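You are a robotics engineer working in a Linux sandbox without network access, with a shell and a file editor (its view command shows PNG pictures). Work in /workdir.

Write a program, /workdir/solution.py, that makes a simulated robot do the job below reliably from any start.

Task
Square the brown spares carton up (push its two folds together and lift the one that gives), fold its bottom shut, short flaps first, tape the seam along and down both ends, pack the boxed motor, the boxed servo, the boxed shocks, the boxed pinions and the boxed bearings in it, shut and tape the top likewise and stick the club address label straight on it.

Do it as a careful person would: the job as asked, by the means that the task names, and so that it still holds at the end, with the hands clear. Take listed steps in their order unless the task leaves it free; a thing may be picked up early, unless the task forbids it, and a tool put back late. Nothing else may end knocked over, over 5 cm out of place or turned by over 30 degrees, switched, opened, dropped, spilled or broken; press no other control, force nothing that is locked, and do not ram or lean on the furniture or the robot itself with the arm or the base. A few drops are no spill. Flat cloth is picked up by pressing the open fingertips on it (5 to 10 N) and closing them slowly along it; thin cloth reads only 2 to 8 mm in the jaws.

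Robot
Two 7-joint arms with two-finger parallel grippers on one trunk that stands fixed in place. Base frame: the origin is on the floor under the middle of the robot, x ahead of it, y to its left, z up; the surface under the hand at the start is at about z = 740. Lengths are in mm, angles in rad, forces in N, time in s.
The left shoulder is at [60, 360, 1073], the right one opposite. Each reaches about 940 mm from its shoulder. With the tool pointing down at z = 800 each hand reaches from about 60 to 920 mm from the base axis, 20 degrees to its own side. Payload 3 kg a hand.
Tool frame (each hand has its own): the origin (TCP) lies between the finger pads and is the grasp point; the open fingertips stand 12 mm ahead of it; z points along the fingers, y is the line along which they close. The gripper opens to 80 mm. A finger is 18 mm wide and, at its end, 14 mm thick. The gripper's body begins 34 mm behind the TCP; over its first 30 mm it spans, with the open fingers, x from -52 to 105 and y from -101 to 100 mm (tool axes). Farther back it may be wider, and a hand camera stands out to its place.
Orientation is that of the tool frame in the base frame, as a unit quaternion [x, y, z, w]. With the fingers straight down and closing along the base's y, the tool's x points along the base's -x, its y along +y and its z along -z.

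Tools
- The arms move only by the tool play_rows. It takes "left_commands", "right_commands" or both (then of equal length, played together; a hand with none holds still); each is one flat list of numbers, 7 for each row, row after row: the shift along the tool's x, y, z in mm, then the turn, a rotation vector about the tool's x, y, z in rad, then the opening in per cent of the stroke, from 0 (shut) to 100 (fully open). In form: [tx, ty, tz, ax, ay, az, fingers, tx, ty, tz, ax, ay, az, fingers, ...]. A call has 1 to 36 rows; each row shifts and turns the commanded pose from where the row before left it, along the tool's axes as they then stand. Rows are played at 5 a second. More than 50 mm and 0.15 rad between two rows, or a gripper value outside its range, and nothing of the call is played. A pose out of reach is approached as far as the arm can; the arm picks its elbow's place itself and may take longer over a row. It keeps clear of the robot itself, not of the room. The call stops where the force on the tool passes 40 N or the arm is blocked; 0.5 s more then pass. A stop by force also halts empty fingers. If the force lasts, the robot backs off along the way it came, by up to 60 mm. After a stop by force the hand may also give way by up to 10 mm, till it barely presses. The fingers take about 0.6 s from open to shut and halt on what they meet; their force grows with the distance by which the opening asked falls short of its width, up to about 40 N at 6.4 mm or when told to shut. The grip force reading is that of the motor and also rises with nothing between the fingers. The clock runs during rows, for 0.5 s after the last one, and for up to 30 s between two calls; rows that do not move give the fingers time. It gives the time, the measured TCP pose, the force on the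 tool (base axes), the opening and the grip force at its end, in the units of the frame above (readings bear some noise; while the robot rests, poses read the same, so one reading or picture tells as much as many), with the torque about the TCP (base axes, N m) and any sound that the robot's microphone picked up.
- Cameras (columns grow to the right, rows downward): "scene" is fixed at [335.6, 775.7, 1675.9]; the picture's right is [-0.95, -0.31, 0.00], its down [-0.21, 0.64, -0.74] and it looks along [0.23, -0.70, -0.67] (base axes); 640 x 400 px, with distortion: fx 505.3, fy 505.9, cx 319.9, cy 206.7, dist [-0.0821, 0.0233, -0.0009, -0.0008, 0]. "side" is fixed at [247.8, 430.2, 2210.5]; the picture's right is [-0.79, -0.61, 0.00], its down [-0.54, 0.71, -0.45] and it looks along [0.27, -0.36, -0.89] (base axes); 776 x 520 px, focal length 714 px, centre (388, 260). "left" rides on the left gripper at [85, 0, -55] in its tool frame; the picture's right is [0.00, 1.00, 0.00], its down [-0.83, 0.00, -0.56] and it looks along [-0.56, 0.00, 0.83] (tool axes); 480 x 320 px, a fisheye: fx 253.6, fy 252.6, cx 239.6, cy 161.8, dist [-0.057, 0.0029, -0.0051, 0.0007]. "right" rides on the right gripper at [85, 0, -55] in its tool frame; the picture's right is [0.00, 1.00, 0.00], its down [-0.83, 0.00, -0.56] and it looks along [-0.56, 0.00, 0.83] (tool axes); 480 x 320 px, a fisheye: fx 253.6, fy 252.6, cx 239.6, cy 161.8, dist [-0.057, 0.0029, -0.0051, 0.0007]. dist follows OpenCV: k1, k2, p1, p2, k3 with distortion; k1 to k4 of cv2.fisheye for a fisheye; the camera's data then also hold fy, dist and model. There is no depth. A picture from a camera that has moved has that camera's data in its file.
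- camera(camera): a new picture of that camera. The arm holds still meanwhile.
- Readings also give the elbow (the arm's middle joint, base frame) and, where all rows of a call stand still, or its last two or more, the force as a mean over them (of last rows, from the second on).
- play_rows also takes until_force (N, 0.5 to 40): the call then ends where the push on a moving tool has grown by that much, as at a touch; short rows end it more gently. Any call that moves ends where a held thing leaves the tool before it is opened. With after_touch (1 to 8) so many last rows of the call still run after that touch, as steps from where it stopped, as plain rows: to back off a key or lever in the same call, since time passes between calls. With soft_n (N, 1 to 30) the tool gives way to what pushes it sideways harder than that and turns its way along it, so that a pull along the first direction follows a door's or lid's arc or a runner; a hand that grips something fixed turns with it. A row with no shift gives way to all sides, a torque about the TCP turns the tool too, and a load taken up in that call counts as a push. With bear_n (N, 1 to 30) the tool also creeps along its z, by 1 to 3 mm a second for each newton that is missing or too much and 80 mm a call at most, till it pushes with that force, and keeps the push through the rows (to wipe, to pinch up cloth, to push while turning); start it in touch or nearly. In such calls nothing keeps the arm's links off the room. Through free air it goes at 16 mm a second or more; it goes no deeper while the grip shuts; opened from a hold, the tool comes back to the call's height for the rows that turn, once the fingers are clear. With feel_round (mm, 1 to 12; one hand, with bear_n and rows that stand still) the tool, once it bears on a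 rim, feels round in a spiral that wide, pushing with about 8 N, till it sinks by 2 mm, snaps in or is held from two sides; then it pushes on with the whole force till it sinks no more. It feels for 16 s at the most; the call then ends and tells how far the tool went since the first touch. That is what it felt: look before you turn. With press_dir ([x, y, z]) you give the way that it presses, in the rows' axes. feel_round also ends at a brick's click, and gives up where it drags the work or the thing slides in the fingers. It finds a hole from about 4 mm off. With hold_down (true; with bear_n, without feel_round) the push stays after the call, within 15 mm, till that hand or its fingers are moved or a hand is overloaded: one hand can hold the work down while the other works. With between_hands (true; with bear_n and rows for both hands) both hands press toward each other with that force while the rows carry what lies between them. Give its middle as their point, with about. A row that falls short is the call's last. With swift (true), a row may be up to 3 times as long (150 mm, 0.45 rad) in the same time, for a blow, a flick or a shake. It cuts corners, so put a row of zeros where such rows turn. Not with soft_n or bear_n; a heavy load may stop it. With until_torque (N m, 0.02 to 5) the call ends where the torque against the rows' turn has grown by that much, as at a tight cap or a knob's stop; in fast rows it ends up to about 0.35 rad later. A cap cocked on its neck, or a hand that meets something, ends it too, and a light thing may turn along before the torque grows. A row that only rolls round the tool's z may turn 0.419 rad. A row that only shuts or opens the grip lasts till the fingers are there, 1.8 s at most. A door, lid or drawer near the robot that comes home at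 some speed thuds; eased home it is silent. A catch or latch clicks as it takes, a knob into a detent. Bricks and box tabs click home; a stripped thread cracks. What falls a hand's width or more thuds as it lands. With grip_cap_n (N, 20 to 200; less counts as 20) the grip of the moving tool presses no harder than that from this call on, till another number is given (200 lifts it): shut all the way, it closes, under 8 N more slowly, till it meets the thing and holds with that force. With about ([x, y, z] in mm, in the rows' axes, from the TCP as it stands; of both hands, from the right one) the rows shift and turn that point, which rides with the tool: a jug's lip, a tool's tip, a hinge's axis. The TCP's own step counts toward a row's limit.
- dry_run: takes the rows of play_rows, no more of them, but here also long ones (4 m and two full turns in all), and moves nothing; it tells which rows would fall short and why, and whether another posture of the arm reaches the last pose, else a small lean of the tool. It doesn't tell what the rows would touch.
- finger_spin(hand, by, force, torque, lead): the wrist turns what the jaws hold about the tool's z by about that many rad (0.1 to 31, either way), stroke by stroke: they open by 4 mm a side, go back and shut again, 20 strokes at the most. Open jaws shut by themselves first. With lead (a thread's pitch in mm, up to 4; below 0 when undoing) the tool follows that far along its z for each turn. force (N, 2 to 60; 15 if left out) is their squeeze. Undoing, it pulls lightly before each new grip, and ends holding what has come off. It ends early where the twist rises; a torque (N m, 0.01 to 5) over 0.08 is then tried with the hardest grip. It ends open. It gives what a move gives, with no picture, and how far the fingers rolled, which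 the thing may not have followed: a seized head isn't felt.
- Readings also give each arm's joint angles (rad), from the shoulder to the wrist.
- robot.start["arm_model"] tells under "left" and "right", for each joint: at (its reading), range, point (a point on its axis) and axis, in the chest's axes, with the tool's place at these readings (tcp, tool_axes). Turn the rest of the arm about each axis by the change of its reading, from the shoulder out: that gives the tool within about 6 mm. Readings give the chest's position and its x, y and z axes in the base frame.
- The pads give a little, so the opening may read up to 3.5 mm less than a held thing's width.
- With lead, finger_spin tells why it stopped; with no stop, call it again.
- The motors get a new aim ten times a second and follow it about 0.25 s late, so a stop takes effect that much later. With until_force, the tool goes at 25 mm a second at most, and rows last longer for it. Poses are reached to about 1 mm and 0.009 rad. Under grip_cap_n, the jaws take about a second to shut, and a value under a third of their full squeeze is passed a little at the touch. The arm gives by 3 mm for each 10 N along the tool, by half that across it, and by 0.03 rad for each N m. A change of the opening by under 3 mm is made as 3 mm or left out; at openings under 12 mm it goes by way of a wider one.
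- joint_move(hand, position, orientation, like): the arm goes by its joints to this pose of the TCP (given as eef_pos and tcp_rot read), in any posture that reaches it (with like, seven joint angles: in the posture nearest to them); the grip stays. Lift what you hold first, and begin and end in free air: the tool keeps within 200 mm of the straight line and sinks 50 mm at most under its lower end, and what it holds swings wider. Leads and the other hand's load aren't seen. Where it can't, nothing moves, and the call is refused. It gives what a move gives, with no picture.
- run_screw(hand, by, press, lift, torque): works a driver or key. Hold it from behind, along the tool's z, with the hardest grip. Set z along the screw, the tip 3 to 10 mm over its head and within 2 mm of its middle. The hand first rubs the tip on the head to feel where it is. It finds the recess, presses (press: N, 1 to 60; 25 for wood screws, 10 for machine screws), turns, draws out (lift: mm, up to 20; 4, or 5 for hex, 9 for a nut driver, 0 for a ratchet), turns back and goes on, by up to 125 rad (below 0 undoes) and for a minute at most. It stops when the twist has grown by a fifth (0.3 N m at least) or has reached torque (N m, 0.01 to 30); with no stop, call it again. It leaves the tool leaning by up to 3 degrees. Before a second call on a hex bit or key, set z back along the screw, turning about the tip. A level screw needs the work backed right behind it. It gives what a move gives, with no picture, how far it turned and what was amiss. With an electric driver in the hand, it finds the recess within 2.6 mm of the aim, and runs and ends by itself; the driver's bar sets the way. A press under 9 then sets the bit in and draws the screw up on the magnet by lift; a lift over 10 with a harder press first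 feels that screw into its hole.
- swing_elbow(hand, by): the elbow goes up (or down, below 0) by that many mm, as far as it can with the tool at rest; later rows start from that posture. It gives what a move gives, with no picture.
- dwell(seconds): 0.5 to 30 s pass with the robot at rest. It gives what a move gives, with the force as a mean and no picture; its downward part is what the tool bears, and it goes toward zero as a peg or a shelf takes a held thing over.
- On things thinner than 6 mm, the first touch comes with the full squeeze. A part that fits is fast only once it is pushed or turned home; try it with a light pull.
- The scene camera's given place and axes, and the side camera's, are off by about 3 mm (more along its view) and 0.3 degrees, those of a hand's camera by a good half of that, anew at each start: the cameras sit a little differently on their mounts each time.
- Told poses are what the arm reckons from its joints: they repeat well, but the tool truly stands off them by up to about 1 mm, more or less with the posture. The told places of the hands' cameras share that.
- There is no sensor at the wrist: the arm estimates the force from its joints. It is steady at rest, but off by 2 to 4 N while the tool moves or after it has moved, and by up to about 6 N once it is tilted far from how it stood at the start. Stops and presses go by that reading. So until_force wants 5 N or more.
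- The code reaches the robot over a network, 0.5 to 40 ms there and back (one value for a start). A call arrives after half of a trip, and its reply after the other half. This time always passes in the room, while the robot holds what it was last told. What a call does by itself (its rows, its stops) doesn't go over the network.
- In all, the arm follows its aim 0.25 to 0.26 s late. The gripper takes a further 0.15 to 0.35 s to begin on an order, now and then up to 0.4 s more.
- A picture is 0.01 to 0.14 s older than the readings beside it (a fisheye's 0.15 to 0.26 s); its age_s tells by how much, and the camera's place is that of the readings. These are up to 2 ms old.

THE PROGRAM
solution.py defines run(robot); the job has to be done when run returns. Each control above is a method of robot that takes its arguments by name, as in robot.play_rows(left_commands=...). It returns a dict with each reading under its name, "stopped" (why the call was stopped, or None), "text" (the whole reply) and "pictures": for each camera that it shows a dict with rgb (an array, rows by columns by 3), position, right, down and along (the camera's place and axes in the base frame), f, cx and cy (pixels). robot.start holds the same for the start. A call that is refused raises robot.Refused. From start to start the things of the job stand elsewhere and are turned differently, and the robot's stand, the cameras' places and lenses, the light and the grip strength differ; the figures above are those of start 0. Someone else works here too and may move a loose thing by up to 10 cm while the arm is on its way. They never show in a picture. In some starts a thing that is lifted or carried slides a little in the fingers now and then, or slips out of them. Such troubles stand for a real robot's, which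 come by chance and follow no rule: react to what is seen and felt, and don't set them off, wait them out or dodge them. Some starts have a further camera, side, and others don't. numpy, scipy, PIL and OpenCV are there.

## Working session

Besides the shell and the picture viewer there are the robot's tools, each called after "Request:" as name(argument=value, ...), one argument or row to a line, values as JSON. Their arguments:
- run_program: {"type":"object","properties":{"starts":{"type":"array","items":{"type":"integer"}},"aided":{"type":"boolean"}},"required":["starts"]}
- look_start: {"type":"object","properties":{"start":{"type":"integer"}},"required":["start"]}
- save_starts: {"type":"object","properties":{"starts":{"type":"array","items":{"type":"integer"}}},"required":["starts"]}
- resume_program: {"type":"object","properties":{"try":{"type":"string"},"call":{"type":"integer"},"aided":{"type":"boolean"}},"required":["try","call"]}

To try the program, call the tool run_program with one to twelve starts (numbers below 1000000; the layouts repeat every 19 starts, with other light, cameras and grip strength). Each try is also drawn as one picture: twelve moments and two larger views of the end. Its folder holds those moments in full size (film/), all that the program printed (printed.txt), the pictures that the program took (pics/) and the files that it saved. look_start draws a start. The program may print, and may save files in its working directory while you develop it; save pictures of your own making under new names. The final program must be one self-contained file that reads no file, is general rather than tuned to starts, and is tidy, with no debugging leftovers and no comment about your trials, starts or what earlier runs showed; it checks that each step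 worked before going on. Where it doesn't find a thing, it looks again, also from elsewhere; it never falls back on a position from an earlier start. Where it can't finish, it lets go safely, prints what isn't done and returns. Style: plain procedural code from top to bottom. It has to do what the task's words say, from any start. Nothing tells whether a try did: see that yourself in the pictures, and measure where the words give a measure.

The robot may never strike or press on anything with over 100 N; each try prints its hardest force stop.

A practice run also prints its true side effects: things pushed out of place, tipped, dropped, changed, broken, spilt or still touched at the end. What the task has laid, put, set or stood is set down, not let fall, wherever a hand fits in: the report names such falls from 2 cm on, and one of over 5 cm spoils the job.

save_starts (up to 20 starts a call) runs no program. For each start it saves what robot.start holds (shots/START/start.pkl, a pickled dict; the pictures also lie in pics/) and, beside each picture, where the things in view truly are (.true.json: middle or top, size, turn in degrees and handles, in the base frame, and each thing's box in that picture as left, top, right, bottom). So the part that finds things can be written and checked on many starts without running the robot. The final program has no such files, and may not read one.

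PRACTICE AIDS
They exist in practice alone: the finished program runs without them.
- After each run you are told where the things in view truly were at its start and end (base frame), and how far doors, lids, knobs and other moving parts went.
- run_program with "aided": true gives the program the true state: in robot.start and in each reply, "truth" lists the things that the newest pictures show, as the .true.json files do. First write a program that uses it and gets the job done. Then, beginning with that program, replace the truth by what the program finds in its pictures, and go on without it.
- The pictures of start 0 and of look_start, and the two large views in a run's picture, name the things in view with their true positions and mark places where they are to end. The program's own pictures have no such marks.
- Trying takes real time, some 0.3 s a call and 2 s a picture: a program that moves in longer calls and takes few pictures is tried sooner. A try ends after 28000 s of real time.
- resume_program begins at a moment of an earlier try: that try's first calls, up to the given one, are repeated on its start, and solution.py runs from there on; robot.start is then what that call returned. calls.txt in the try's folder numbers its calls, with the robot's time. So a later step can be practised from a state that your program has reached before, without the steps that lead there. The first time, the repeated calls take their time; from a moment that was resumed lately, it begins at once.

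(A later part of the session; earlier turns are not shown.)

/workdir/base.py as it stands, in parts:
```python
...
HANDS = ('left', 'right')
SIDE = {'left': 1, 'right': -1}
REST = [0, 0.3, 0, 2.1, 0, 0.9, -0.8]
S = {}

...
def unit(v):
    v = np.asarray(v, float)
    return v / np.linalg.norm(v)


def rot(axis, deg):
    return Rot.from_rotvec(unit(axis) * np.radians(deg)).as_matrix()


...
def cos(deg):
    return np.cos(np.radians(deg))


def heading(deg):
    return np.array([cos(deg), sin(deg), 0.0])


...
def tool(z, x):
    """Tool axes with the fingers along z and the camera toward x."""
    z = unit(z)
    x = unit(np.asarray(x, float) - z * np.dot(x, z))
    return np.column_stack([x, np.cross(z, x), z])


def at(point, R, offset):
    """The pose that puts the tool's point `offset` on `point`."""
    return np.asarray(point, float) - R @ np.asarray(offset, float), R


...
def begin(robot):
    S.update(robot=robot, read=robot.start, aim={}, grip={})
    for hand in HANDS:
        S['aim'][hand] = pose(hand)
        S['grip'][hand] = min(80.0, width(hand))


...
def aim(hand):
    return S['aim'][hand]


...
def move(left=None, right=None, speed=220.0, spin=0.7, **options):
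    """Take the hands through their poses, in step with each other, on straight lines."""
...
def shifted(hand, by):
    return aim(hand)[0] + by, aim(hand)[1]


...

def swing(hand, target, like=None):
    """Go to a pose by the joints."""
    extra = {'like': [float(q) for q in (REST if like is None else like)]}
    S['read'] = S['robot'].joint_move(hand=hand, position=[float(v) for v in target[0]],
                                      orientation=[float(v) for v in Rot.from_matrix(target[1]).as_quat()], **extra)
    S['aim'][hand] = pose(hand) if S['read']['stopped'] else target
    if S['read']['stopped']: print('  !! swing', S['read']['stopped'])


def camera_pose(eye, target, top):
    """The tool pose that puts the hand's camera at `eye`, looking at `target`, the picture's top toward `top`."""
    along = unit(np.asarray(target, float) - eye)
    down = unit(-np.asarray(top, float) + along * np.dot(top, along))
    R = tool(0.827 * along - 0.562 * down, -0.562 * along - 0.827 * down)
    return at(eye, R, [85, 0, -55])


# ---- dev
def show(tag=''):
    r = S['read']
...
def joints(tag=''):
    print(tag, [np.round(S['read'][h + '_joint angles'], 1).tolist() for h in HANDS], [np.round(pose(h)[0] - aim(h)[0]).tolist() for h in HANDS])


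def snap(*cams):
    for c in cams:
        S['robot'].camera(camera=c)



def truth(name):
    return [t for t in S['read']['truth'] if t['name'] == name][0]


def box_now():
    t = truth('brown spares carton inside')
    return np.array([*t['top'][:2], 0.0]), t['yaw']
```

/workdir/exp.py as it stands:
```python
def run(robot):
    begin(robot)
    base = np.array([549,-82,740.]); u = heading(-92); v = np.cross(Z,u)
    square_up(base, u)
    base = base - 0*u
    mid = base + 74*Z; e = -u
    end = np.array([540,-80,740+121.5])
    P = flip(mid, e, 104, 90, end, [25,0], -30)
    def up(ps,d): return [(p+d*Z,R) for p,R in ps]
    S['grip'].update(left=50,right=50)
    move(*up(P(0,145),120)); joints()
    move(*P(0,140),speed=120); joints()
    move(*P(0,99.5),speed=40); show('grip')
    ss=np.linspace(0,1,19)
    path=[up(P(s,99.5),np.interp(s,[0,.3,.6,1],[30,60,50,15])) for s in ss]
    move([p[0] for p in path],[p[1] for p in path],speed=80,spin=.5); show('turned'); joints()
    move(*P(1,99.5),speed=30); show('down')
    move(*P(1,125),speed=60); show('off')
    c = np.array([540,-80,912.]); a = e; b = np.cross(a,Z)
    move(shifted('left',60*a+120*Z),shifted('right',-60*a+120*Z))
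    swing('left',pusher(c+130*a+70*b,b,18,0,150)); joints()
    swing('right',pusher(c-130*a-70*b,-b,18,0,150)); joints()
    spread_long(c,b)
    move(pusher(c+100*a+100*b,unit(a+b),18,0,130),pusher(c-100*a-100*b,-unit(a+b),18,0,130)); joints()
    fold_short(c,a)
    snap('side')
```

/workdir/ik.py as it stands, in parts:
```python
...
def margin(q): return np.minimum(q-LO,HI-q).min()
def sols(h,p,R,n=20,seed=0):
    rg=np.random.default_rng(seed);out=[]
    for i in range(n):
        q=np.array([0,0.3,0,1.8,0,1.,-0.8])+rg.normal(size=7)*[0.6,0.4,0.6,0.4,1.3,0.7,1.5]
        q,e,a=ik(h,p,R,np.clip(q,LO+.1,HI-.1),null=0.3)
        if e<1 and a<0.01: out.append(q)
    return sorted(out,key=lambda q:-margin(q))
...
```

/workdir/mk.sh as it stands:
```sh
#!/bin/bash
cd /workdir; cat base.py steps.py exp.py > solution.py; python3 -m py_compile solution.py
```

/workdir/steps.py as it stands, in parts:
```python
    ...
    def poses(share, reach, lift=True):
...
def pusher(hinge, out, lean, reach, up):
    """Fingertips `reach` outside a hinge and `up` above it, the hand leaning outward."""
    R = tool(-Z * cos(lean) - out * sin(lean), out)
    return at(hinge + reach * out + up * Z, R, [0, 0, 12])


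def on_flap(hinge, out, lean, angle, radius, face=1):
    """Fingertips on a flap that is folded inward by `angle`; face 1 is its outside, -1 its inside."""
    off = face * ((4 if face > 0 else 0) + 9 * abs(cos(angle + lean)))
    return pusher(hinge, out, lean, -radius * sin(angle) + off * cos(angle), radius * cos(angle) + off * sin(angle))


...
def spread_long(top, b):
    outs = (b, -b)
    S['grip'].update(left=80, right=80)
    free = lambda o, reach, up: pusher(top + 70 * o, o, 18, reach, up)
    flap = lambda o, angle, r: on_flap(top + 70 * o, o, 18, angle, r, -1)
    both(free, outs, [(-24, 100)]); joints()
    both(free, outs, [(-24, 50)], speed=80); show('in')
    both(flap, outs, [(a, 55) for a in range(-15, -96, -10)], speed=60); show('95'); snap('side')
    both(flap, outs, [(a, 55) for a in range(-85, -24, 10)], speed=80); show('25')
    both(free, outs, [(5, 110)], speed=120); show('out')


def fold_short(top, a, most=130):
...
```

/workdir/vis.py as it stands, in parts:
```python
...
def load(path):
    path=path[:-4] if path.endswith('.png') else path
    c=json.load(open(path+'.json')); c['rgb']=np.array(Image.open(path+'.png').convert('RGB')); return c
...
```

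```bash
cd /workdir; cat > t.py <<'E'
import numpy as np, ik
exec(open('base.py').read()); exec(open('steps.py').read())
from multiprocessing import Pool
def job(k):
    yaw,cx,cy,rim=k; a=heading(yaw); top=np.array([cx,cy,rim]); o=[]
    def gun(s,dz,psi):
        R=rot(Z,yaw-180)@rot(Y,-(psi+90))@tool(Y,Z); return at(top+s*a+dz*Z,R,[-186,-33,0])
    for p in [gun(-116,-60,-115),gun(0,16,-90),gun(116,-60,-35),gun(116,-60,-70)]:
        s=ik.sols('right',*p,6)
        o.append('%.1f%s'%(ik.margin(s[0]),np.round(s[0],1).tolist()) if s else 'none')
    return k,o
for k,o in Pool(2).map(job,[(y,x,c,r) for y in(90,180) for x,c,r in((510,-130,912),(560,-60,912),(600,0,912),(560,-60,845))]):
    print(k,' '.join(o).replace(', ',','))
E
OMP_NUM_THREADS=1 python3 t.py
```

```text
(90, 510, -130, 912) 0.0[-1.1,-1.4,1.7,2.9,-2.9,0.9,1.7] 0.3[0.0,-0.4,0.5,2.7,-2.4,0.8,-0.3] 0.9[1.1,0.4,-0.0,2.1,-2.0,1.3,-1.5] 0.6[0.8,0.1,0.2,2.4,-2.1,1.2,-0.9]
(90, 560, -60, 912) 0.0[-0.7,-0.2,0.9,2.8,-2.9,1.1,0.4] 0.6[0.3,-0.2,0.4,2.5,-2.3,0.9,-0.5] 0.9[1.1,0.6,-0.1,1.8,-1.9,1.2,-1.6] 0.8[0.9,0.3,-0.0,2.1,-2.1,1.2,-1.0]
(90, 600, 0, 912) 0.1[0.4,0.0,-0.0,2.6,-2.8,1.1,0.2] 0.6[0.6,0.0,0.1,2.3,-2.3,1.0,-0.6] 0.9[1.2,0.8,-0.2,1.4,-1.8,1.1,-1.7] 0.9[1.1,0.5,-0.1,1.8,-2.0,1.1,-1.0]
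(90, 560, -60, 845) 0.1[-1.5,1.3,1.2,2.7,2.8,1.2,-0.7] 0.5[0.3,-0.0,0.3,2.5,-2.4,1.1,-0.4] 0.9[1.2,0.8,-0.2,1.7,-1.9,1.2,-1.5] 0.8[1.0,0.5,-0.1,2.1,-2.1,1.2,-0.8]
(180, 510, -130, 912) 0.8[0.1,0.7,-0.1,1.6,1.6,1.6,1.3] 0.7[-0.4,0.0,0.4,2.3,1.6,1.5,0.8] 0.1[1.7,-1.5,-2.1,2.8,-2.7,-0.4,-3.5] 0.1[0.3,-0.3,-0.2,2.9,1.6,1.5,0.2]
(180, 560, -60, 912) 0.7[0.1,0.9,-0.0,1.3,1.7,1.5,1.4] 0.9[-0.4,0.2,0.6,2.1,1.6,1.3,0.8] 0.1[0.6,-0.2,-0.2,2.9,1.9,1.4,-0.6] 0.3[0.4,-0.1,-0.1,2.7,1.8,1.4,0.2]
(180, 600, 0, 912) 0.5[0.2,1.1,0.0,0.9,1.6,1.4,1.6] 1.1[-0.4,0.4,0.7,1.9,1.6,1.1,0.9] 0.3[0.6,-0.0,-0.0,2.8,2.1,1.4,-0.6] 0.5[-0.1,0.0,0.5,2.5,1.9,1.3,0.2]
(180, 560, -60, 845) 0.7[0.1,1.0,-0.0,1.2,1.7,1.5,1.3] 0.9[-0.4,0.4,0.7,2.1,1.6,1.3,0.7] 0.2[-0.2,0.2,0.5,2.9,1.9,1.5,-0.9] 0.4[-0.2,0.1,0.4,2.7,1.8,1.4,0.0]
```

```bash
cd /workdir; python3 - <<'E'
s=open('exp.py').read()
s=s.replace("b = np.cross(a,Z)","b = np.cross(Z,a)")
open('exp.py','w').write(s)
s=open('steps.py').read()
s=s.replace("flap = lambda o, angle, r: on_flap(top + 70 * o, o, 18, angle, r, -1)","flap = lambda o, angle, r: on_flap(top + 70 * o, o, np.interp(angle, [-60, 0], [8, 18]), angle, r, -1)")
open('steps.py','w').write(s)
E
./mk.sh; python3 fake.py 8 | grep fake
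```

```text
fake time 63.699999999999996 calls 33
```

Request:
run_program(
  starts=[8],
  aided=true,
)

```text
start 8: the program ran to its end; ended at 68 s after 36 calls; force stops 4, the hardest at 48 N; side effects: none; picture: runs/018_start8/film.png
truly, at the start (base frame, mm): brown spares carton middle [549.0, -82.0, 742.0], turned -92.0 degrees; boxed motor middle [483.0, 188.0, 760.0], turned 128.0 degrees; brown spares carton inside top [504.0, -81.0, 813.0], turned -92.0 degrees; boxed servo middle [605.0, 142.0, 753.0], turned -39.0 degrees; boxed shocks middle [710.0, 103.0, 751.0], turned 34.0 degrees; boxed pinions middle [419.0, 65.0, 750.0], turned -47.0 degrees; boxed bearings middle [762.0, -72.0, 752.0], turned -163.0 degrees; club address label middle [848.0, 153.0, 815.0], turned -89.0 degrees; brown spares carton back top flap middle [630.0, -225.0, 751.0], turned to 0.0 degrees (shut 90.0, open 0.0); brown spares carton right top flap middle [625.0, -255.0, 744.0], turned to -0.0 degrees (shut 90.0, open 0.0); brown spares carton back wall middle [544.0, -222.0, 751.0], turned to 178.0 degrees (shut 90.0, open 0.0); brown spares carton right wall middle [543.0, -253.0, 744.0], turned to 2.0 degrees (shut 90.0, open 0.0); red tape gun middle [674.0, -398.0, 769.0], turned 10.0 degrees; brown spares carton front top flap middle [635.0, -85.0, 742.0], turned to 0.0 degrees (shut 90.0, open 0.0); brown spares carton back bottom flap middle [458.0, -219.0, 751.0], turned to 0.0 degrees (shut 90.0, open 0.0); brown spares carton left top flap middle [632.0, -55.0, 748.0], turned to 0.0 degrees (shut 90.0, open 0.0)
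truly, at the end (base frame, mm): brown spares carton middle [494.0, -22.0, 861.0], turned -46.0 degrees; boxed motor middle [483.0, 188.0, 760.0], turned 128.0 degrees; brown spares carton inside top [546.0, 27.0, 906.0], turned -46.0 degrees; boxed servo middle [605.0, 142.0, 753.0], turned -39.0 degrees; boxed shocks middle [710.0, 103.0, 751.0], turned 34.0 degrees; boxed pinions middle [404.0, 76.0, 750.0], turned -54.0 degrees; boxed bearings middle [762.0, -72.0, 752.0], turned -163.0 degrees; club address label middle [848.0, 153.0, 815.0], turned -89.0 degrees; brown spares carton left bottom flap middle [494.0, 71.0, 943.0], turned to 7.5 degrees (shut 90.0, open 0.0); brown spares carton back bottom flap middle [630.0, 27.0, 947.0], turned to -1.4 degrees (shut 90.0, open 0.0); brown spares carton front bottom flap middle [474.0, -42.0, 934.0], turned to -53.3 degrees (shut 90.0, open 0.0); brown spares carton right bottom flap middle [639.0, -94.0, 935.0], turned to -39.7 degrees (shut 90.0, open 0.0); brown spares carton left wall middle [492.0, 76.0, 861.0], turned to 65.0 degrees (shut 90.0, open 0.0); brown spares carton back wall middle [629.0, 26.0, 861.0], turned to 115.0 degrees (shut 90.0, open 0.0); brown spares carton right wall middle [632.0, -72.0, 861.0], turned to 65.0 degrees (shut 90.0, open 0.0); brown spares carton left top flap middle [492.0, 75.0, 779.0], turned to 0.7 degrees (shut 90.0, open 0.0)
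truly, parts that move: brown spares carton back top flap turns from 90 (shut) to 0 (open) degrees: 0 at the start, 0 to 0 on the way, 0 at the end; brown spares carton right top flap turns from 90 (shut) to 0 (open) degrees: -0 at the start, -8.5 to -0 on the way, -3.1 at the end; brown spares carton back wall turns from 90 (shut) to 0 (open) degrees: 178 at the start, 46.2 to 178 on the way, 115 at the end; brown spares carton right wall turns from 90 (shut) to 0 (open) degrees: 2 at the start, 2 to 133.8 on the way, 65 at the end; brown spares carton front top flap turns from 90 (shut) to 0 (open) degrees: 0 at the start, -0.7 to 0.3 on the way, -0.7 at the end; brown spares carton back bottom flap turns from 90 (shut) to 0 (open) degrees: 0 at the start, -10 to 0.1 on the way, -1.4 at the end; brown spares carton left top flap turns from 90 (shut) to 0 (open) degrees: 0 at the start, 0 to 0.7 on the way, 0.7 at the end; brown spares carton left wall turns from 90 (shut) to 0 (open) degrees: 2 at the start, 2 to 99 on the way, 65 at the end
1 Kw=95 fbf=0 lbf=0 ltf=0 lw=85 rbf=0 rtf=0 rw=85 | L [0 0 2] R [ 0  0 -2]
 [[-0.5, -0.5, 1.1, 2.4, 0.4, 0.8, 0.3], [-0.4, 0.3, 0.1, 2.3, 1.3, 1.7, 1.6]] [[0.0, -0.0, 0.0], [-0.0, 2.0, 0.0]]
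 [[-0.5, -0.5, 1.1, 2.4, 0.4, 0.8, 0.3], [-0.8, 0.8, 1.5, 1.7, -0.6, 1.7, -2.4]] [[0.0, -0.0, 0.0], [-0.0, -0.0, 0.0]]
 [[-1.1, -0.5, 1.8, 2.1, 0.4, 0.7, 0.5], [-0.5, 0.9, 1.4, 1.6, -0.6, 1.6, -2.2]] [[-0.0, 0.0, 0.0], [0.0, 0.0, -0.0]]
  !! stopped in row 4 (left hand): the force on the tool passed its limit at 40 N (the readings are from after the stop); the commanded pose is now the measured one
in C[477, -41, 863] y-78 t90 I[547, -26, 908] y-78 Kbf=0 Kw=100 fbf=-2 lbf=0 lw=80 rbf=4 rtf=0 rw=80 | L [ 0 -1  6] R [-2  1 11]
  !! stopped in row 10 (right hand): the force on the tool passed its limit at 40 N (the readings are from after the stop); the commanded pose is now the measured one
95 C[487, -11, 864] y-39 t94 I[534, 47, 904] y-39 Kbf=-10 Kw=132 fbf=-100 lbf=0 lw=48 rbf=-81 rtf=-8 rw=48 | L [0 1 4] R [ 3 -2  8]
25 C[485, -18, 861] y-43 t90 I[534, 35, 906] y-43 Kbf=-1 Kw=122 fbf=-53 lbf=0 lw=58 rbf=-40 rtf=-3 rw=58 | L [0 0 0] R [1 2 0]
out C[485, -18, 861] y-43 t90 I[534, 35, 906] y-43 Kbf=-1 Kw=122 fbf=-53 lbf=0 lw=58 rbf=-40 rtf=-3 rw=58 | L [ 1 -2  0] R [-1  1  0]
 [[-0.2, -0.3, 0.9, 2.5, 0.5, 0.6, -0.5], [-0.8, 0.7, 1.3, 1.7, -0.4, 1.4, -1.7]] [[-1.0, 0.0, -1.0], [-0.0, 2.0, -1.0]]
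 [[-0.2, 0.1, 0.8, 2.1, 0.2, 0.8, -1.2], [-1.5, 0.4, 1.8, 2.3, -0.3, 0.9, -1.0]] [[-1.0, 1.0, -1.0], [-2.0, 2.0, 1.0]]
in C[496, -25, 863] y-43 t91 I[546, 28, 906] y-43 Kbf=0 Kw=116 fbf=-53 lbf=0 ltf=1 lw=64 rbf=-40 rw=64 | L [0 0 1] R [1 1 1]
90 C[491, -16, 869] y-43 t93 I[539, 40, 910] y-43 Kbf=-1 Kw=116 fbf=-53 ftf=0 lbf=26 lw=64 rbf=-40 rw=64 | L [ 2 -2 23] R [1 0 0]
  !! stopped in row 3 (left hand): the force on the tool passed its limit at 46 N (the readings are from after the stop); the commanded pose is now the measured one
most C[495, -16, 865] y-44 t92 I[544, 37, 908] y-44 Kbf=-1 Kw=116 fbf=-54 ftf=0 lbf=17 lw=64 rbf=-40 rw=64 | L [2 0 9] R [2 1 0]
  !! stopped in row 4 (left hand): the force on the tool passed its limit at 48 N (the readings are from after the stop); the commanded pose is now the measured one
60 C[494, -16, 866] y-46 t92 I[545, 37, 908] y-46 Kbf=-1 Kw=116 fbf=-54 ftf=-1 lbf=16 lw=64 rbf=-40 rw=64 | L [ 1 -1 10] R [ 0  0 -2]
out C[494, -22, 861] y-46 t90 I[546, 27, 906] y-46 Kbf=-1 Kw=115 fbf=-53 lbf=8 ltf=1 lw=65 rbf=-40 rw=65 | L [ 0 -1  0] R [2 1 0]
```

```bash
cd /workdir; head -14 runs/018_start8/printed.txt | cut -c1-200; sed -n 15,24p runs/018_start8/calls.txt
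```

```text
squeezed C[550, -82, 742] y-92 t0 I[505, -80, 814] y-92 Kw=178 ftf=0 lbf=0 ltf=0 lw=2 rbf=0 rtf=0 rw=2 | L [ 1 12  3] R [ -1 -14   0]
20 C[550, -82, 742] y-92 t0 I[505, -81, 813] y-92 Kbf=0 Kw=160 lbf=0 ltf=0 lw=20 rbf=0 rtf=0 rw=20 | L [ 1 10  2] R [  0 -10   0]
100 C[550, -80, 742] y-92 t0 I[505, -78, 813] y-92 Ktf=0 Kw=81 lbf=0 ltf=0 lw=99 rbf=0 rtf=0 rw=99 | L [-1  0  1] R [-4  0 21]
free C[550, -80, 742] y-92 t0 I[505, -78, 813] y-92 Kbf=0 Ktf=0 Kw=81 lw=99 rbf=0 rtf=0 rw=99 | L [-1 -1  2] R [-3  0 20]
130 C[549, -87, 742] y-92 t0 I[504, -85, 813] y-92 Kbf=0 Ktf=0 Kw=48 fbf=0 ftf=0 rbf=0 rtf=0 rw=132 | L [-1 -1  2] R [1 0 4]
160 C[549, -87, 742] y-92 t0 I[504, -85, 813] y-92 Kbf=0 Ktf=0 Kw=46 fbf=0 ftf=0 rbf=0 rtf=0 rw=134 | L [-1 -1  2] R [1 0 4]
120 C[549, -89, 742] y-92 t0 I[504, -87, 813] y-92 Kbf=0 Ktf=0 Kw=57 ftf=0 rbf=0 rtf=0 rw=123 | L [-1 -1  2] R [-1  3  4]
90 C[549, -89, 742] y-92 t0 I[504, -88, 813] y-92 Kbf=0 Ktf=0 Kw=86 rbf=0 rtf=0 rw=94 | L [-1 -1  1] R [0 3 2]
done C[549, -89, 742] y-92 t0 I[504, -87, 813] y-92 Kbf=0 Ktf=0 Kw=104 rbf=0 rtf=0 rw=76 | L [0 0 1] R [ 0  0 -1]
 [[-0.6, 0.4, 1.0, 2.3, 1.6, 0.7, -0.0], [-0.2, 0.2, 0.2, 2.5, 1.5, 1.1, 0.0]] [[0.0, -0.0, 0.0], [0.0, 0.0, -0.0]]
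 [[-0.5, 0.8, 0.8, 2.2, 1.7, 0.6, -0.3], [-0.2, 0.5, 0.2, 2.4, 1.6, 1.1, -0.2]] [[-0.0, -0.0, 0.0], [0.0, 0.0, 0.0]]
grip C[547, -73, 742] y-89 t0 I[502, -74, 813] y-89 Kbf=0 Kw=96 lbf=0 ltf=0 lw=84 rbf=0 rtf=0 rw=84 | L [-1 11  5] R [  1 -10   0]
turned C[468, -74, 879] y-92 t90 I[540, -78, 923] y-92 Kw=93 ftf=0 lbf=0 ltf=0 lw=87 rbf=0 rtf=0 rw=87 | L [ 1 10  0] R [  0 -11   2]
 [[-0.5, 0.8, 0.8, 2.1, 1.4, 1.0, 1.4], [-0.3, 0.6, 0.2, 2.2, 1.5, 1.5, 1.4]] [[1.0, 5.0, -0.0], [1.0, -4.0, 0.0]]
15 31.9 s play_rows
16 36.2 s play_rows
17 37.4 s play_rows
18 38.5 s play_rows
19 39.8 s play_rows
20 42.2 s joint_move
21 48.3 s joint_move
22 49.7 s play_rows
23 51.4 s play_rows
24 54.2 s play_rows
```

```bash
cd /workdir
cat > exp.py <<'E'
def run(robot):
    begin(robot)
    c,yaw = box_now(); c[2]=912; a = heading(yaw+180); b = np.cross(Z,a); print(c,yaw)
    move(shifted('left',50*a+60*Z),shifted('right',-50*a+60*Z))
    move(pusher(c+200*a,a,10,0,130),pusher(c-200*a,-a,10,0,130)); joints()
    move(pusher(c+100*a+100*b,unit(a+2*b),18,0,130),pusher(c-100*a-100*b,-unit(a+2*b),18,0,130)); joints()
    spread_long(c,b)
    move(pusher(c+100*a+100*b,unit(a+b),18,0,130),pusher(c-100*a-100*b,-unit(a+b),18,0,130)); joints()
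    fold_short(c,a)
    snap('side')
E
./mk.sh
```

```text
(no output)
```

Request:
resume_program(
  try="018_start8",
  call=18,
  aided=true,
)

```text
start 8: the program crashed; ended at 42 s after 2 calls; force stops 0; side effects: none; picture: runs/019_start8/film.png
truly, at the start (base frame, mm): brown spares carton middle [549.0, -82.0, 742.0], turned -92.0 degrees; boxed motor middle [483.0, 188.0, 760.0], turned 128.0 degrees; brown spares carton inside top [504.0, -81.0, 813.0], turned -92.0 degrees; boxed servo middle [605.0, 142.0, 753.0], turned -39.0 degrees; boxed shocks middle [710.0, 103.0, 751.0], turned 34.0 degrees; boxed pinions middle [419.0, 65.0, 750.0], turned -47.0 degrees; boxed bearings middle [762.0, -72.0, 752.0], turned -163.0 degrees; club address label middle [848.0, 153.0, 815.0], turned -89.0 degrees; brown spares carton back top flap middle [630.0, -225.0, 751.0], turned to 0.0 degrees (shut 90.0, open 0.0); brown spares carton right top flap middle [625.0, -255.0, 744.0], turned to -0.0 degrees (shut 90.0, open 0.0); brown spares carton back wall middle [544.0, -222.0, 751.0], turned to 178.0 degrees (shut 90.0, open 0.0); brown spares carton right wall middle [543.0, -253.0, 744.0], turned to 2.0 degrees (shut 90.0, open 0.0); red tape gun middle [674.0, -398.0, 769.0], turned 10.0 degrees; brown spares carton front top flap middle [635.0, -85.0, 742.0], turned to 0.0 degrees (shut 90.0, open 0.0); brown spares carton back bottom flap middle [458.0, -219.0, 751.0], turned to 0.0 degrees (shut 90.0, open 0.0); brown spares carton left top flap middle [632.0, -55.0, 748.0], turned to 0.0 degrees (shut 90.0, open 0.0)
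truly, at the end (base frame, mm): brown spares carton middle [466.0, -71.0, 861.0], turned -91.0 degrees; boxed motor middle [483.0, 188.0, 760.0], turned 128.0 degrees; brown spares carton inside top [538.0, -72.0, 906.0], turned -91.0 degrees; boxed servo middle [605.0, 142.0, 753.0], turned -39.0 degrees; boxed shocks middle [710.0, 103.0, 751.0], turned 34.0 degrees; boxed pinions middle [419.0, 65.0, 750.0], turned -47.0 degrees; boxed bearings middle [762.0, -72.0, 752.0], turned -163.0 degrees; club address label middle [848.0, 153.0, 815.0], turned -89.0 degrees; brown spares carton right bottom flap middle [536.0, -180.0, 944.0], turned to -0.0 degrees (shut 90.0, open 0.0); brown spares carton left bottom flap middle [539.0, 24.0, 944.0], turned to 0.0 degrees (shut 90.0, open 0.0); brown spares carton right wall middle [537.0, -180.0, 861.0], turned to 85.3 degrees (shut 90.0, open 0.0); brown spares carton left wall middle [539.0, 24.0, 861.0], turned to 85.3 degrees (shut 90.0, open 0.0); brown spares carton back bottom flap middle [609.0, -84.0, 948.0], turned to 0.0 degrees (shut 90.0, open 0.0); brown spares carton right top flap middle [536.0, -180.0, 779.0], turned to -0.0 degrees (shut 90.0, open 0.0); brown spares carton front bottom flap middle [466.0, -71.0, 948.0], turned to 0.1 degrees (shut 90.0, open 0.0); brown spares carton left top flap middle [539.0, 24.0, 779.0], turned to 0.0 degrees (shut 90.0, open 0.0)
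truly, parts that move: brown spares carton back top flap turns from 90 (shut) to 0 (open) degrees: 0 at the start, 0 to 0 on the way, 0 at the end; brown spares carton right top flap turns from 90 (shut) to 0 (open) degrees: -0 at the start, -0 to -0 on the way, -0 at the end; brown spares carton back wall turns from 90 (shut) to 0 (open) degrees: 178 at the start, 46.2 to 178 on the way, 94.7 at the end; brown spares carton right wall turns from 90 (shut) to 0 (open) degrees: 2 at the start, 2 to 133.8 on the way, 85.3 at the end; brown spares carton front top flap turns from 90 (shut) to 0 (open) degrees: 0 at the start, 0 to 0.2 on the way, 0.2 at the end; brown spares carton back bottom flap turns from 90 (shut) to 0 (open) degrees: 0 at the start, 0 to 0 on the way, 0 at the end; brown spares carton left top flap turns from 90 (shut) to 0 (open) degrees: 0 at the start, 0 to 0 on the way, 0 at the end; brown spares carton left wall turns from 90 (shut) to 0 (open) degrees: 2 at the start, 2 to 99 on the way, 85.3 at the end
[538. -72. 912.] -91.0
  !! right hand out of reach, approached as far as the arm can: row 6 (row 6: joint 7 at its end (1 is at the shoulder); short by 8.0 mm and 0.14 rad)
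reach [[-1.1, 0.5, 1.5, 2.4, 1.7, 0.4, 2.1], [-0.3, 0.1, 0.1, 2.5, 1.6, 1.2, 2.1]] [[2.0, -15.0, -85.0], [0.0, 5.0, -93.0]]
Traceback (most recent call last):
  File "solution.py", line 298, in run
    move(pusher(c+200*a,a,10,0,130),pusher(c-200*a,-a,10,0,130)); joints()
    ~~~~^^^^^^^^^^^^^^^^^^^^^^^^^^^^^^^^^^^^^^^^^^^^^^^^^^^^^^^^
  File "solution.py", line 103, in move
    return play(dense, **options)
  File "solution.py", line 125, in play
    joints('reach'); raise Failed('out of reach')
                     ^^^^^^^^^^^^^^^^^^^^^^^^^^^^
<run_path>.Failed: out of reach
```

```bash
cd /workdir; python3 -c "
import pickle
s=pickle.load(open('shots/8/start.pkl','rb')); m=s['arm_model']; print(m.keys()); r=m['right']
print({k:(v if k!='joints' else v[:2]+v[-1:]) for k,v in r.items()}); print([k for k in s]); print(s['chest position'],s['chest axes'])
for i in range(19):
    s=pickle.load(open(f'shots/{i}/start.pkl','rb')); print(i,s['chest position'],s['chest axes'][0],s['left_eef_pos'],s['right_eef_pos'],[round(x,2) for x in s['left_tcp_rot']],list(s['pictures']))
"
```

```text
dict_keys(['left', 'right'])
{'at': [0.14905, 0.19443, 0.08168, 2.01498, -0.01955, 0.93305, 0.23981], 'range': [[-2.86234, 2.86234], [-1.72788, 1.72788], [-2.86234, 2.86234], [0.10472, 3.03687], [-2.86234, 2.86234], [-0.57596, 3.12414], [-3.64774, 2.07694]], 'point': [[60.0, -360.0, 0.0], [60.0, -360.0, 0.0], [120.4, -350.9, 310.0], [199.1, -332.3, 294.2], [546.8, -248.6, 131.7], [546.8, -248.6, 131.7], [632.3, -227.6, 24.7]], 'axis': [[0.0, 0.0, 1.0], [-0.1485, 0.9889, 0.0], [0.191, 0.0287, 0.9812], [-0.2271, 0.9737, 0.0158], [0.7801, 0.1916, -0.5955], [-0.2385, 0.9711, 0.0], [-0.0001, 0.0, -1.0]], 'slides': [False, False, False, False, False, False, False], 'tcp': [632.3, -227.6, -75.3],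 'tool_axes': [[-1.0, -0.001, 0.0001], [-0.001, 1.0, 0.0], [-0.0001, 0.0, -1.0]]}
['stopped', 'text', 'clock', 'left_eef_pos', 'left_tcp_rot', 'left_wrist_force', 'left_ft_torque', 'left_gripper_width', 'left_grasp_force', 'left_joint angles', 'left_elbow', 'right_eef_pos', 'right_tcp_rot', 'right_wrist_force', 'right_ft_torque', 'right_gripper_width', 'right_grasp_force', 'right_joint angles', 'right_elbow', 'chest position', 'chest axes', 'pictures', 'arm_model']
[-0.1, 0.2, 1073.0] [[1.0, 0.0004, 0.0], [-0.0004, 1.0, 0.0], [0.0, 0.0, 1.0]]
0 [-0.1, 0.1, 1073.1] [1.0, 0.0004, 0.0] [372.3, 640.5, 1019.6] [579.4, -203.1, 1068.7] [-0.0, 1.0, 0.0, 0.0] ['scene', 'right', 'left', 'side']
1 [-0.1, 0.1, 1073.0] [1.0, 0.0, 0.0] [532.3, 193.1, 1030.5] [625.6, -256.9, 1018.3] [0.0, 1.0, 0.0, 0.0] ['scene', 'right', 'left', 'side']
2 [-0.1, 0.1, 1073.1] [1.0, 0.0, 0.0] [467.5, 233.5, 1008.9] [605.3, -222.3, 1030.9] [0.0, 1.0, 0.0, 0.0] ['scene', 'right', 'left', 'side']
3 [-0.1, -0.0, 1072.9] [1.0, 0.0004, 0.0] [547.3, 291.9, 1073.9] [501.8, -135.8, 1018.5] [0.0, 1.0, 0.0, 0.0] ['scene', 'right', 'left', 'side']
4 [-0.1, 0.0, 1073.0] [1.0, 0.0, 0.0] [678.6, 144.9, 997.1] [542.9, -307.2, 1004.7] [0.0, 1.0, 0.0, 0.0] ['scene', 'right', 'left', 'side']
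5 [0.1, -0.2, 1073.2] [1.0, 0.0004, 0.0] [551.2, 208.1, 1032.0] [477.4, -233.7, 1066.2] [0.0, 1.0, 0.0, 0.0] ['scene', 'right', 'left', 'side']
6 [-0.1, -0.1, 1073.0] [1.0, 0.0004, 0.0] [585.3, 311.3, 1026.8] [475.1, -240.8, 1048.0] [0.0, 1.0, 0.0, 0.0] ['scene', 'right', 'left', 'side']
7 [-0.0, -0.0, 1073.1] [1.0, 0.0, 0.0] [590.3, 223.8, 1084.4] [603.6, -250.6, 1020.7] [0.0, 1.0, 0.0, 0.0] ['scene', 'right', 'left', 'side']
8 [-0.1, 0.2, 1073.0] [1.0, 0.0004, 0.0] [546.9, 174.8, 1084.7] [632.3, -227.4, 997.7] [0.0, 1.0, 0.0, 0.0] ['scene', 'right', 'left', 'side']
9 [0.0, -0.1, 1073.0] [1.0, 0.0004, 0.0] [597.1, 153.7, 1081.5] [428.3, -305.6, 1049.9] [-0.0, 1.0, 0.0, 0.0] ['scene', 'right', 'left', 'side']
10 [-0.0, 0.1, 1072.9] [1.0, 0.0004, 0.0] [509.0, 160.3, 1028.8] [531.0, -302.2, 1047.8] [-0.0, 1.0, 0.0, 0.0] ['scene', 'right', 'left', 'side']
11 [-0.0, 0.1, 1073.0] [1.0, 0.0, 0.0] [668.6, 149.8, 992.7] [468.8, -377.6, 1044.4] [0.0, 1.0, 0.0, 0.0] ['scene', 'right', 'left', 'side']
12 [0.0, 0.2, 1073.2] [1.0, 0.0004, 0.0] [564.1, 236.6, 986.8] [605.5, -226.1, 1000.9] [0.0, 1.0, 0.0, 0.0] ['scene', 'right', 'left', 'side']
13 [-0.0, 0.1, 1073.0] [1.0, 0.0, 0.0] [535.8, 346.4, 1068.8] [617.3, -247.5, 1075.1] [0.0, 1.0, 0.0, 0.0] ['scene', 'right', 'left', 'side']
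14 [-0.1, -0.0, 1072.9] [1.0, 0.0, 0.0] [629.4, 187.3, 1050.8] [495.4, -334.9, 1078.5] [0.0, 1.0, 0.0, 0.0] ['scene', 'right', 'left', 'side']
15 [-0.1, -0.1, 1073.0] [1.0, 0.0004, 0.0] [486.7, 265.4, 1061.5] [562.2, -244.6, 1069.4] [-0.0, 1.0, 0.0, 0.0] ['scene', 'right', 'left', 'side']
16 [0.1, -0.0, 1073.1] [1.0, 0.0, 0.0] [509.9, 209.1, 1045.7] [486.8, -186.6, 986.9] [0.0, 1.0, 0.0, -0.0] ['scene', 'right', 'left', 'side']
17 [-0.1, 0.1, 1072.9] [1.0, 0.0004, 0.0] [495.2, 200.9, 1012.9] [596.4, -323.1, 1006.7] [0.0, 1.0, 0.0, 0.0] ['scene', 'right', 'left', 'side']
18 [-0.0, -0.1, 1073.0] [1.0, 0.0004, 0.0] [543.5, 259.6, 989.0] [621.3, -203.7, 1040.5] [0.0, 1.0, 0.0, -0.0] ['scene', 'right', 'left', 'side']
```

```bash
cd /workdir; python3 - <<'E'
s=open('base.py').read()
a=s.index("def swing("); b=s.index("def camera_pose")
s=s[:a]+'''def arm(hand, angles):
    """The tool's pose and the arm's Jacobian at these joint angles."""
    model = S['model'][hand]
    R, t, points, axes = np.eye(3), np.array(S['read']['chest position'], float), [], []
    for point, axis, turn in zip(model['point'], model['axis'], np.subtract(angles, model['at'])):
        points.append(R @ point + t)
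        axes.append(R @ axis)
        R = R @ rot(axis, np.degrees(turn))
        t = points[-1] - R @ point
    tcp = R @ model['tcp'] + t
    return tcp, R @ np.transpose(model['tool_axes']), np.hstack([np.cross(axes, tcp - points) / 300, axes]).T


def route(hand, target, steps=24):
    """A straight way to a pose on which the wrist rolls the way round that its range allows."""
    p, R = aim(hand)
    normal = np.cross(R[:, 2], target[1][:, 2])
    tilt = normal / max(np.linalg.norm(normal), 1e-9) * np.arctan2(np.linalg.norm(normal), R[:, 2] @ target[1][:, 2])
    left_over = (Rot.from_rotvec(tilt).as_matrix() @ R).T @ target[1]
    roll = np.degrees(np.arctan2(left_over[1, 0], left_over[0, 0]))
    way = lambda roll: [(p + (target[0] - p) * s, Rot.from_rotvec(tilt * s).as_matrix() @ R @ rot(Z, roll * s))
                        for s in np.linspace(0, 1, steps + 1)[1:]]
    angles = np.array(S['read'][hand + '_joint angles'], float)
    for q, Q in way(roll):
        tcp, axes, J = arm(hand, angles)
        error = np.r_[(q - tcp) / 300, Rot.from_matrix(Q @ axes.T).as_rotvec()]
        angles += J.T @ np.linalg.solve(J @ J.T + 1e-3 * np.eye(6), error)
    turns = round((angles[6] - np.mean(S['model'][hand]['range'][6])) / (2 * np.pi))
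    return way(roll - 360 * turns * np.sign(arm(hand, angles)[2][3:, 6] @ target[1][:, 2]))


def travel(left=None, right=None, **options):
    """Go through free air to these poses."""
    return move(*[None if p is None else route(h, p) for h, p in zip(HANDS, (left, right))], **options)


'''+s[b:]
s=s.replace("REST = [0, 0.3, 0, 2.1, 0, 0.9, -0.8]\n","")
s=s.replace("S.update(robot=robot, read=robot.start, aim={}, grip={})","S.update(robot=robot, read=robot.start, aim={}, grip={}, model=robot.start.get('arm_model') or MODEL)")
import pickle
m=pickle.load(open('shots/8/start.pkl','rb'))['arm_model']
s=s.replace("# ---- dev\n","# ---- dev\nMODEL = "+repr(m)+"\n")
open('base.py','w').write(s)
s=open('exp.py').read()
s=s.replace("    move(pusher","    travel(pusher")
open('exp.py','w').write(s)
E
./mk.sh
```

```text
(no output)
```

Request:
resume_program(
  try="018_start8",
  call=18,
  aided=true,
)

```text
start 8: the program crashed; ended at 50 s after 4 calls; force stops 0; side effects: none; picture: runs/020_start8/film.png
truly, at the start (base frame, mm): brown spares carton middle [549.0, -82.0, 742.0], turned -92.0 degrees; boxed motor middle [483.0, 188.0, 760.0], turned 128.0 degrees; brown spares carton inside top [504.0, -81.0, 813.0], turned -92.0 degrees; boxed servo middle [605.0, 142.0, 753.0], turned -39.0 degrees; boxed shocks middle [710.0, 103.0, 751.0], turned 34.0 degrees; boxed pinions middle [419.0, 65.0, 750.0], turned -47.0 degrees; boxed bearings middle [762.0, -72.0, 752.0], turned -163.0 degrees; club address label middle [848.0, 153.0, 815.0], turned -89.0 degrees; brown spares carton back top flap middle [630.0, -225.0, 751.0], turned to 0.0 degrees (shut 90.0, open 0.0); brown spares carton right top flap middle [625.0, -255.0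, 744.0], turned to -0.0 degrees (shut 90.0, open 0.0); brown spares carton back wall middle [544.0, -222.0, 751.0], turned to 178.0 degrees (shut 90.0, open 0.0); brown spares carton right wall middle [543.0, -253.0, 744.0], turned to 2.0 degrees (shut 90.0, open 0.0); red tape gun middle [674.0, -398.0, 769.0], turned 10.0 degrees; brown spares carton front top flap middle [635.0, -85.0, 742.0], turned to 0.0 degrees (shut 90.0, open 0.0); brown spares carton back bottom flap middle [458.0, -219.0, 751.0], turned to 0.0 degrees (shut 90.0, open 0.0); brown spares carton left top flap middle [632.0, -55.0, 748.0], turned to 0.0 degrees (shut 90.0, open 0.0)
truly, at the end (base frame, mm): brown spares carton middle [466.0, -71.0, 861.0], turned -91.0 degrees; boxed motor middle [483.0, 188.0, 760.0], turned 128.0 degrees; brown spares carton inside top [538.0, -72.0, 906.0], turned -91.0 degrees; boxed servo middle [605.0, 142.0, 753.0], turned -39.0 degrees; boxed shocks middle [710.0, 103.0, 751.0], turned 34.0 degrees; boxed pinions middle [419.0, 65.0, 750.0], turned -47.0 degrees; boxed bearings middle [762.0, -72.0, 752.0], turned -163.0 degrees; club address label middle [848.0, 153.0, 815.0], turned -89.0 degrees; brown spares carton back bottom flap middle [609.0, -84.0, 948.0], turned to 0.0 degrees (shut 90.0, open 0.0); brown spares carton front bottom flap middle [466.0, -71.0, 948.0], turned to 0.1 degrees (shut 90.0, open 0.0); brown spares carton left bottom flap middle [539.0, 24.0, 944.0], turned to 0.0 degrees (shut 90.0, open 0.0); brown spares carton right bottom flap middle [536.0, -180.0, 944.0], turned to -0.0 degrees (shut 90.0, open 0.0); brown spares carton back wall middle [609.0, -84.0, 861.0], turned to 94.7 degrees (shut 90.0, open 0.0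); brown spares carton left wall middle [539.0, 24.0, 861.0], turned to 85.3 degrees (shut 90.0, open 0.0); brown spares carton right wall middle [537.0, -180.0, 861.0], turned to 85.3 degrees (shut 90.0, open 0.0); brown spares carton back top flap middle [609.0, -84.0, 775.0], turned to -0.1 degrees (shut 90.0, open 0.0)
truly, parts that move: brown spares carton back top flap turns from 90 (shut) to 0 (open) degrees: 0 at the start, -0.1 to 0 on the way, -0.1 at the end; brown spares carton right top flap turns from 90 (shut) to 0 (open) degrees: -0 at the start, -0 to -0 on the way, -0 at the end; brown spares carton back wall turns from 90 (shut) to 0 (open) degrees: 178 at the start, 94.7 to 178 on the way, 94.7 at the end; brown spares carton right wall turns from 90 (shut) to 0 (open) degrees: 2 at the start, 2 to 85.3 on the way, 85.3 at the end; brown spares carton front top flap turns from 90 (shut) to 0 (open) degrees: 0 at the start, 0 to 0 on the way, 0 at the end; brown spares carton back bottom flap turns from 90 (shut) to 0 (open) degrees: 0 at the start, 0 to 0 on the way, 0 at the end; brown spares carton left top flap turns from 90 (shut) to 0 (open) degrees: 0 at the start, 0 to 0 on the way, 0 at the end; brown spares carton left wall turns from 90 (shut) to 0 (open) degrees: 85.3 at the start, 85.3 to 85.3 on the way, 85.3 at the end
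[538. -72. 912.] -91.0
 [[-0.6, -0.1, 1.0, 2.2, 0.3, 1.0, -1.4], [-0.1, -0.2, 0.2, 2.3, 0.3, 1.0, -1.6]] [[-1.0, 1.0, 0.0], [2.0, -0.0, 0.0]]
 [[-0.5, -0.6, 1.2, 2.4, 0.8, 0.8, -0.3], [-0.0, 0.4, 0.3, 1.6, 0.1, 1.4, -2.4]] [[-0.0, 0.0, -0.0], [2.0, -0.0, -0.0]]
  !! left hand out of reach, approached as far as the arm can: row 4 (row 4: the arm would meet the other arm; short by 7.0 mm and 0.035 rad)
reach [[-1.0, -0.7, 1.6, 2.1, 0.7, 0.8, 0.3], [0.1, 0.4, 0.4, 1.6, -0.0, 1.4, -2.6]] [[-3.0, 7.0, 2.0], [2.0, -1.0, -0.0]]
Traceback (most recent call last):
  File "solution.py", line 327, in run
    spread_long(c,b)
    ~~~~~~~~~~~^^^^^
  File "solution.py", line 302, in spread_long
    both(free, outs, [(-24, 100)]); joints()
    ~~~~^^^^^^^^^^^^^^^^^^^^^^^^^^
  File "solution.py", line 294, in both
    return move(*[[make(o, *r) for r in rows] for o in outs], **options)
  File "solution.py", line 102, in move
    return play(dense, **options)
  File "solution.py", line 124, in play
    joints('reach'); raise Failed('out of reach')
                     ^^^^^^^^^^^^^^^^^^^^^^^^^^^^
<run_path>.Failed: out of reach
```

```bash
cd /workdir; python3 - <<'E'
s=open('base.py').read()
a=s.index("def box_now")
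s=s[:a]+'''def box_now():
    t = truth('brown spares carton inside'); f = truth('brown spares carton')
    w = [x['now'] for x in S['read']['truth'] if x['name'].endswith(('left wall', 'right wall'))]
    c = np.array([*t['top'][:2], 0.0])
    return c + 70 * cos(w[0] if w else 90) * heading(t['yaw']), t['yaw']
'''
open('base.py','w').write(s)
s=open('steps.py').read()
s=s.replace("free = lambda o, reach, up: pusher(top + 70 * o, o, 18, reach, up)","free = lambda o, reach, up: pusher(top + 70 * o, o, 28 if reach < 0 else 15, reach, up)")
s=s.replace("np.interp(angle, [-60, 0], [8, 18])","np.interp(angle, [-70, -15], [10, 28])")
s=s.replace("(-24, 100)","(-25, 100)").replace("(-24, 50)","(-25, 50)")
open('steps.py','w').write(s)
E
./mk.sh
```

```text
(no output)
```

Request:
resume_program(
  try="018_start8",
  call=18,
  aided=true,
)

```text
start 8: the program ran to its end; ended at 68 s after 18 calls; force stops 0; side effects: none; picture: runs/021_start8/film.png
truly, at the start (base frame, mm): brown spares carton middle [549.0, -82.0, 742.0], turned -92.0 degrees; boxed motor middle [483.0, 188.0, 760.0], turned 128.0 degrees; brown spares carton inside top [504.0, -81.0, 813.0], turned -92.0 degrees; boxed servo middle [605.0, 142.0, 753.0], turned -39.0 degrees; boxed shocks middle [710.0, 103.0, 751.0], turned 34.0 degrees; boxed pinions middle [419.0, 65.0, 750.0], turned -47.0 degrees; boxed bearings middle [762.0, -72.0, 752.0], turned -163.0 degrees; club address label middle [848.0, 153.0, 815.0], turned -89.0 degrees; brown spares carton back top flap middle [630.0, -225.0, 751.0], turned to 0.0 degrees (shut 90.0, open 0.0); brown spares carton right top flap middle [625.0, -255.0, 744.0], turned to -0.0 degrees (shut 90.0, open 0.0); brown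 spares carton back wall middle [544.0, -222.0, 751.0], turned to 178.0 degrees (shut 90.0, open 0.0); brown spares carton right wall middle [543.0, -253.0, 744.0], turned to 2.0 degrees (shut 90.0, open 0.0); red tape gun middle [674.0, -398.0, 769.0], turned 10.0 degrees; brown spares carton front top flap middle [635.0, -85.0, 742.0], turned to 0.0 degrees (shut 90.0, open 0.0); brown spares carton back bottom flap middle [458.0, -219.0, 751.0], turned to 0.0 degrees (shut 90.0, open 0.0); brown spares carton left top flap middle [632.0, -55.0, 748.0], turned to 0.0 degrees (shut 90.0, open 0.0)
truly, at the end (base frame, mm): brown spares carton middle [466.0, -77.0, 861.0], turned -89.0 degrees; brown spares carton inside top [538.0, -76.0, 906.0], turned -89.0 degrees; boxed pinions middle [419.0, 65.0, 750.0], turned -47.0 degrees; boxed bearings middle [762.0, -72.0, 752.0], turned -163.0 degrees; club address label middle [848.0, 153.0, 815.0], turned -89.0 degrees; brown spares carton right bottom flap middle [540.0, -150.0, 927.0], turned to 58.5 degrees (shut 90.0, open 0.0); brown spares carton left bottom flap middle [536.0, -7.0, 927.0], turned to 58.5 degrees (shut 90.0, open 0.0); brown spares carton right wall middle [540.0, -180.0, 861.0], turned to 88.2 degrees (shut 90.0, open 0.0); brown spares carton left wall middle [537.0, 24.0, 861.0], turned to 88.2 degrees (shut 90.0, open 0.0); brown spares carton back bottom flap middle [636.0, -79.0, 937.0], turned to -46.7 degrees (shut 90.0, open 0.0); brown spares carton front bottom flap middle [440.0, -78.0, 936.0], turned to -47.0 degrees (shut 90.0, open 0.0); brown spares carton back wall middle [610.0, -79.0, 861.0], turned to 91.8 degrees (shut 90.0, open 0.0); brown spares carton right top flap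 middle [540.0, -180.0, 779.0], turned to -0.0 degrees (shut 90.0, open 0.0); brown spares carton left top flap middle [537.0, 24.0, 779.0], turned to -0.0 degrees (shut 90.0, open 0.0); brown spares carton back top flap middle [610.0, -79.0, 775.0], turned to 0.7 degrees (shut 90.0, open 0.0); brown spares carton front top flap middle [467.0, -77.0, 775.0], turned to 0.4 degrees (shut 90.0, open 0.0)
truly, parts that move: brown spares carton back top flap turns from 90 (shut) to 0 (open) degrees: 0 at the start, -0.1 to 0.7 on the way, 0.7 at the end; brown spares carton right top flap turns from 90 (shut) to 0 (open) degrees: -0 at the start, -0 to -0 on the way, -0 at the end; brown spares carton back wall turns from 90 (shut) to 0 (open) degrees: 178 at the start, 91 to 178 on the way, 91.8 at the end; brown spares carton right wall turns from 90 (shut) to 0 (open) degrees: 2 at the start, 2 to 89 on the way, 88.2 at the end; brown spares carton front top flap turns from 90 (shut) to 0 (open) degrees: 0 at the start, 0 to 0.4 on the way, 0.4 at the end; brown spares carton back bottom flap turns from 90 (shut) to 0 (open) degrees: 0 at the start, -94.9 to 0 on the way, -46.7 at the end; brown spares carton left top flap turns from 90 (shut) to 0 (open) degrees: 0 at the start, 0 to 0 on the way, -0 at the end; brown spares carton left wall turns from 90 (shut) to 0 (open) degrees: 85.3 at the start, 84.6 to 89 on the way, 88.2 at the end
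[537.89989831 -77.73482203 912.        ] -91.0
 [[-0.6, -0.1, 1.0, 2.2, 0.3, 1.0, -1.4], [-0.1, -0.2, 0.2, 2.3, 0.3, 1.0, -1.6]] [[-0.0, -0.0, 0.0], [1.0, -1.0, -0.0]]
 [[-0.5, -0.6, 1.2, 2.4, 0.8, 0.8, -0.3], [-0.0, 0.4, 0.3, 1.6, 0.1, 1.4, -2.4]] [[0.0, 1.0, -0.0], [1.0, -0.0, -1.0]]
 [[-0.9, -0.9, 1.6, 2.1, 0.8, 0.7, 0.4], [0.1, 0.5, 0.4, 1.5, 0.0, 1.6, -2.6]] [[0.0, 0.0, 1.0], [1.0, -0.0, 0.0]]
in C[466, -71, 861] y-91 t90 I[538, -72, 906] y-91 Kbf=0 Ktf=0 Kw=95 fbf=0 lbf=0 lw=85 rbf=0 rw=85 | L [0 0 1] R [-1  0  2]
95 C[466, -69, 861] y-91 t90 I[538, -70, 906] y-91 Kbf=-95 Ktf=0 Kw=95 fbf=-95 ftf=0 lbf=0 rbf=0 rw=85 | L [3 0 4] R [-2  2  6]
25 C[466, -69, 861] y-91 t90 I[538, -70, 906] y-91 Kbf=-47 Ktf=0 Kw=95 fbf=-47 lbf=0 lw=85 rbf=0 rw=85 | L [ 1 -1  0] R [1 2 0]
out C[466, -69, 861] y-91 t90 I[538, -70, 906] y-91 Kbf=-47 Ktf=0 Kw=95 fbf=-47 lbf=0 lw=85 rbf=0 rw=85 | L [ 0 -1  0] R [0 1 0]
 [[-0.4, -0.5, 1.1, 2.4, 0.7, 0.7, -0.6], [-0.1, 0.3, 0.3, 1.7, 0.2, 1.3, -2.2]] [[-1.0, 0.0, -1.0], [2.0, -0.0, 0.0]]
 [[-0.6, 0.2, 1.1, 2.2, 0.0, 0.8, -1.1], [-0.1, -0.1, 0.3, 2.3, 0.3, 0.9, -1.5]] [[-0.0, -0.0, 0.0], [2.0, -0.0, 0.0]]
in C[466, -69, 861] y-91 t90 I[538, -70, 906] y-91 Kbf=-47 Kw=95 fbf=-47 lbf=0 ltf=0 lw=85 rbf=0 rw=85 | L [ 0 -2  2] R [ 0 -1  2]
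90 C[466, -77, 861] y-90 t90 I[538, -77, 906] y-90 Kbf=-47 Kw=91 fbf=-47 lbf=83 ltf=0 lw=89 rbf=82 rw=89 | L [ 0 -3  5] R [0 3 6]
most C[467, -77, 861] y-90 t90 I[538, -77, 906] y-90 Kbf=-47 Kw=91 fbf=-47 lbf=117 ltf=0 lw=89 rbf=116 rw=89 | L [-2 -6  4] R [2 7 4]
60 I[538, -76, 906] y-89 Kbf=-47 Ktf=1 Kw=92 fbf=-47 lbf=59 ltf=0 lw=88 rbf=59 rtf=0 rw=88 | L [ 0 -1  1] R [ 0  1 -2]
out I[538, -76, 906] y-89 Kbf=-47 Ktf=1 Kw=92 fbf=-47 lbf=58 ltf=0 lw=88 rbf=58 rtf=0 rw=88 | L [-1  0  0] R [ 1  1 -1]
```

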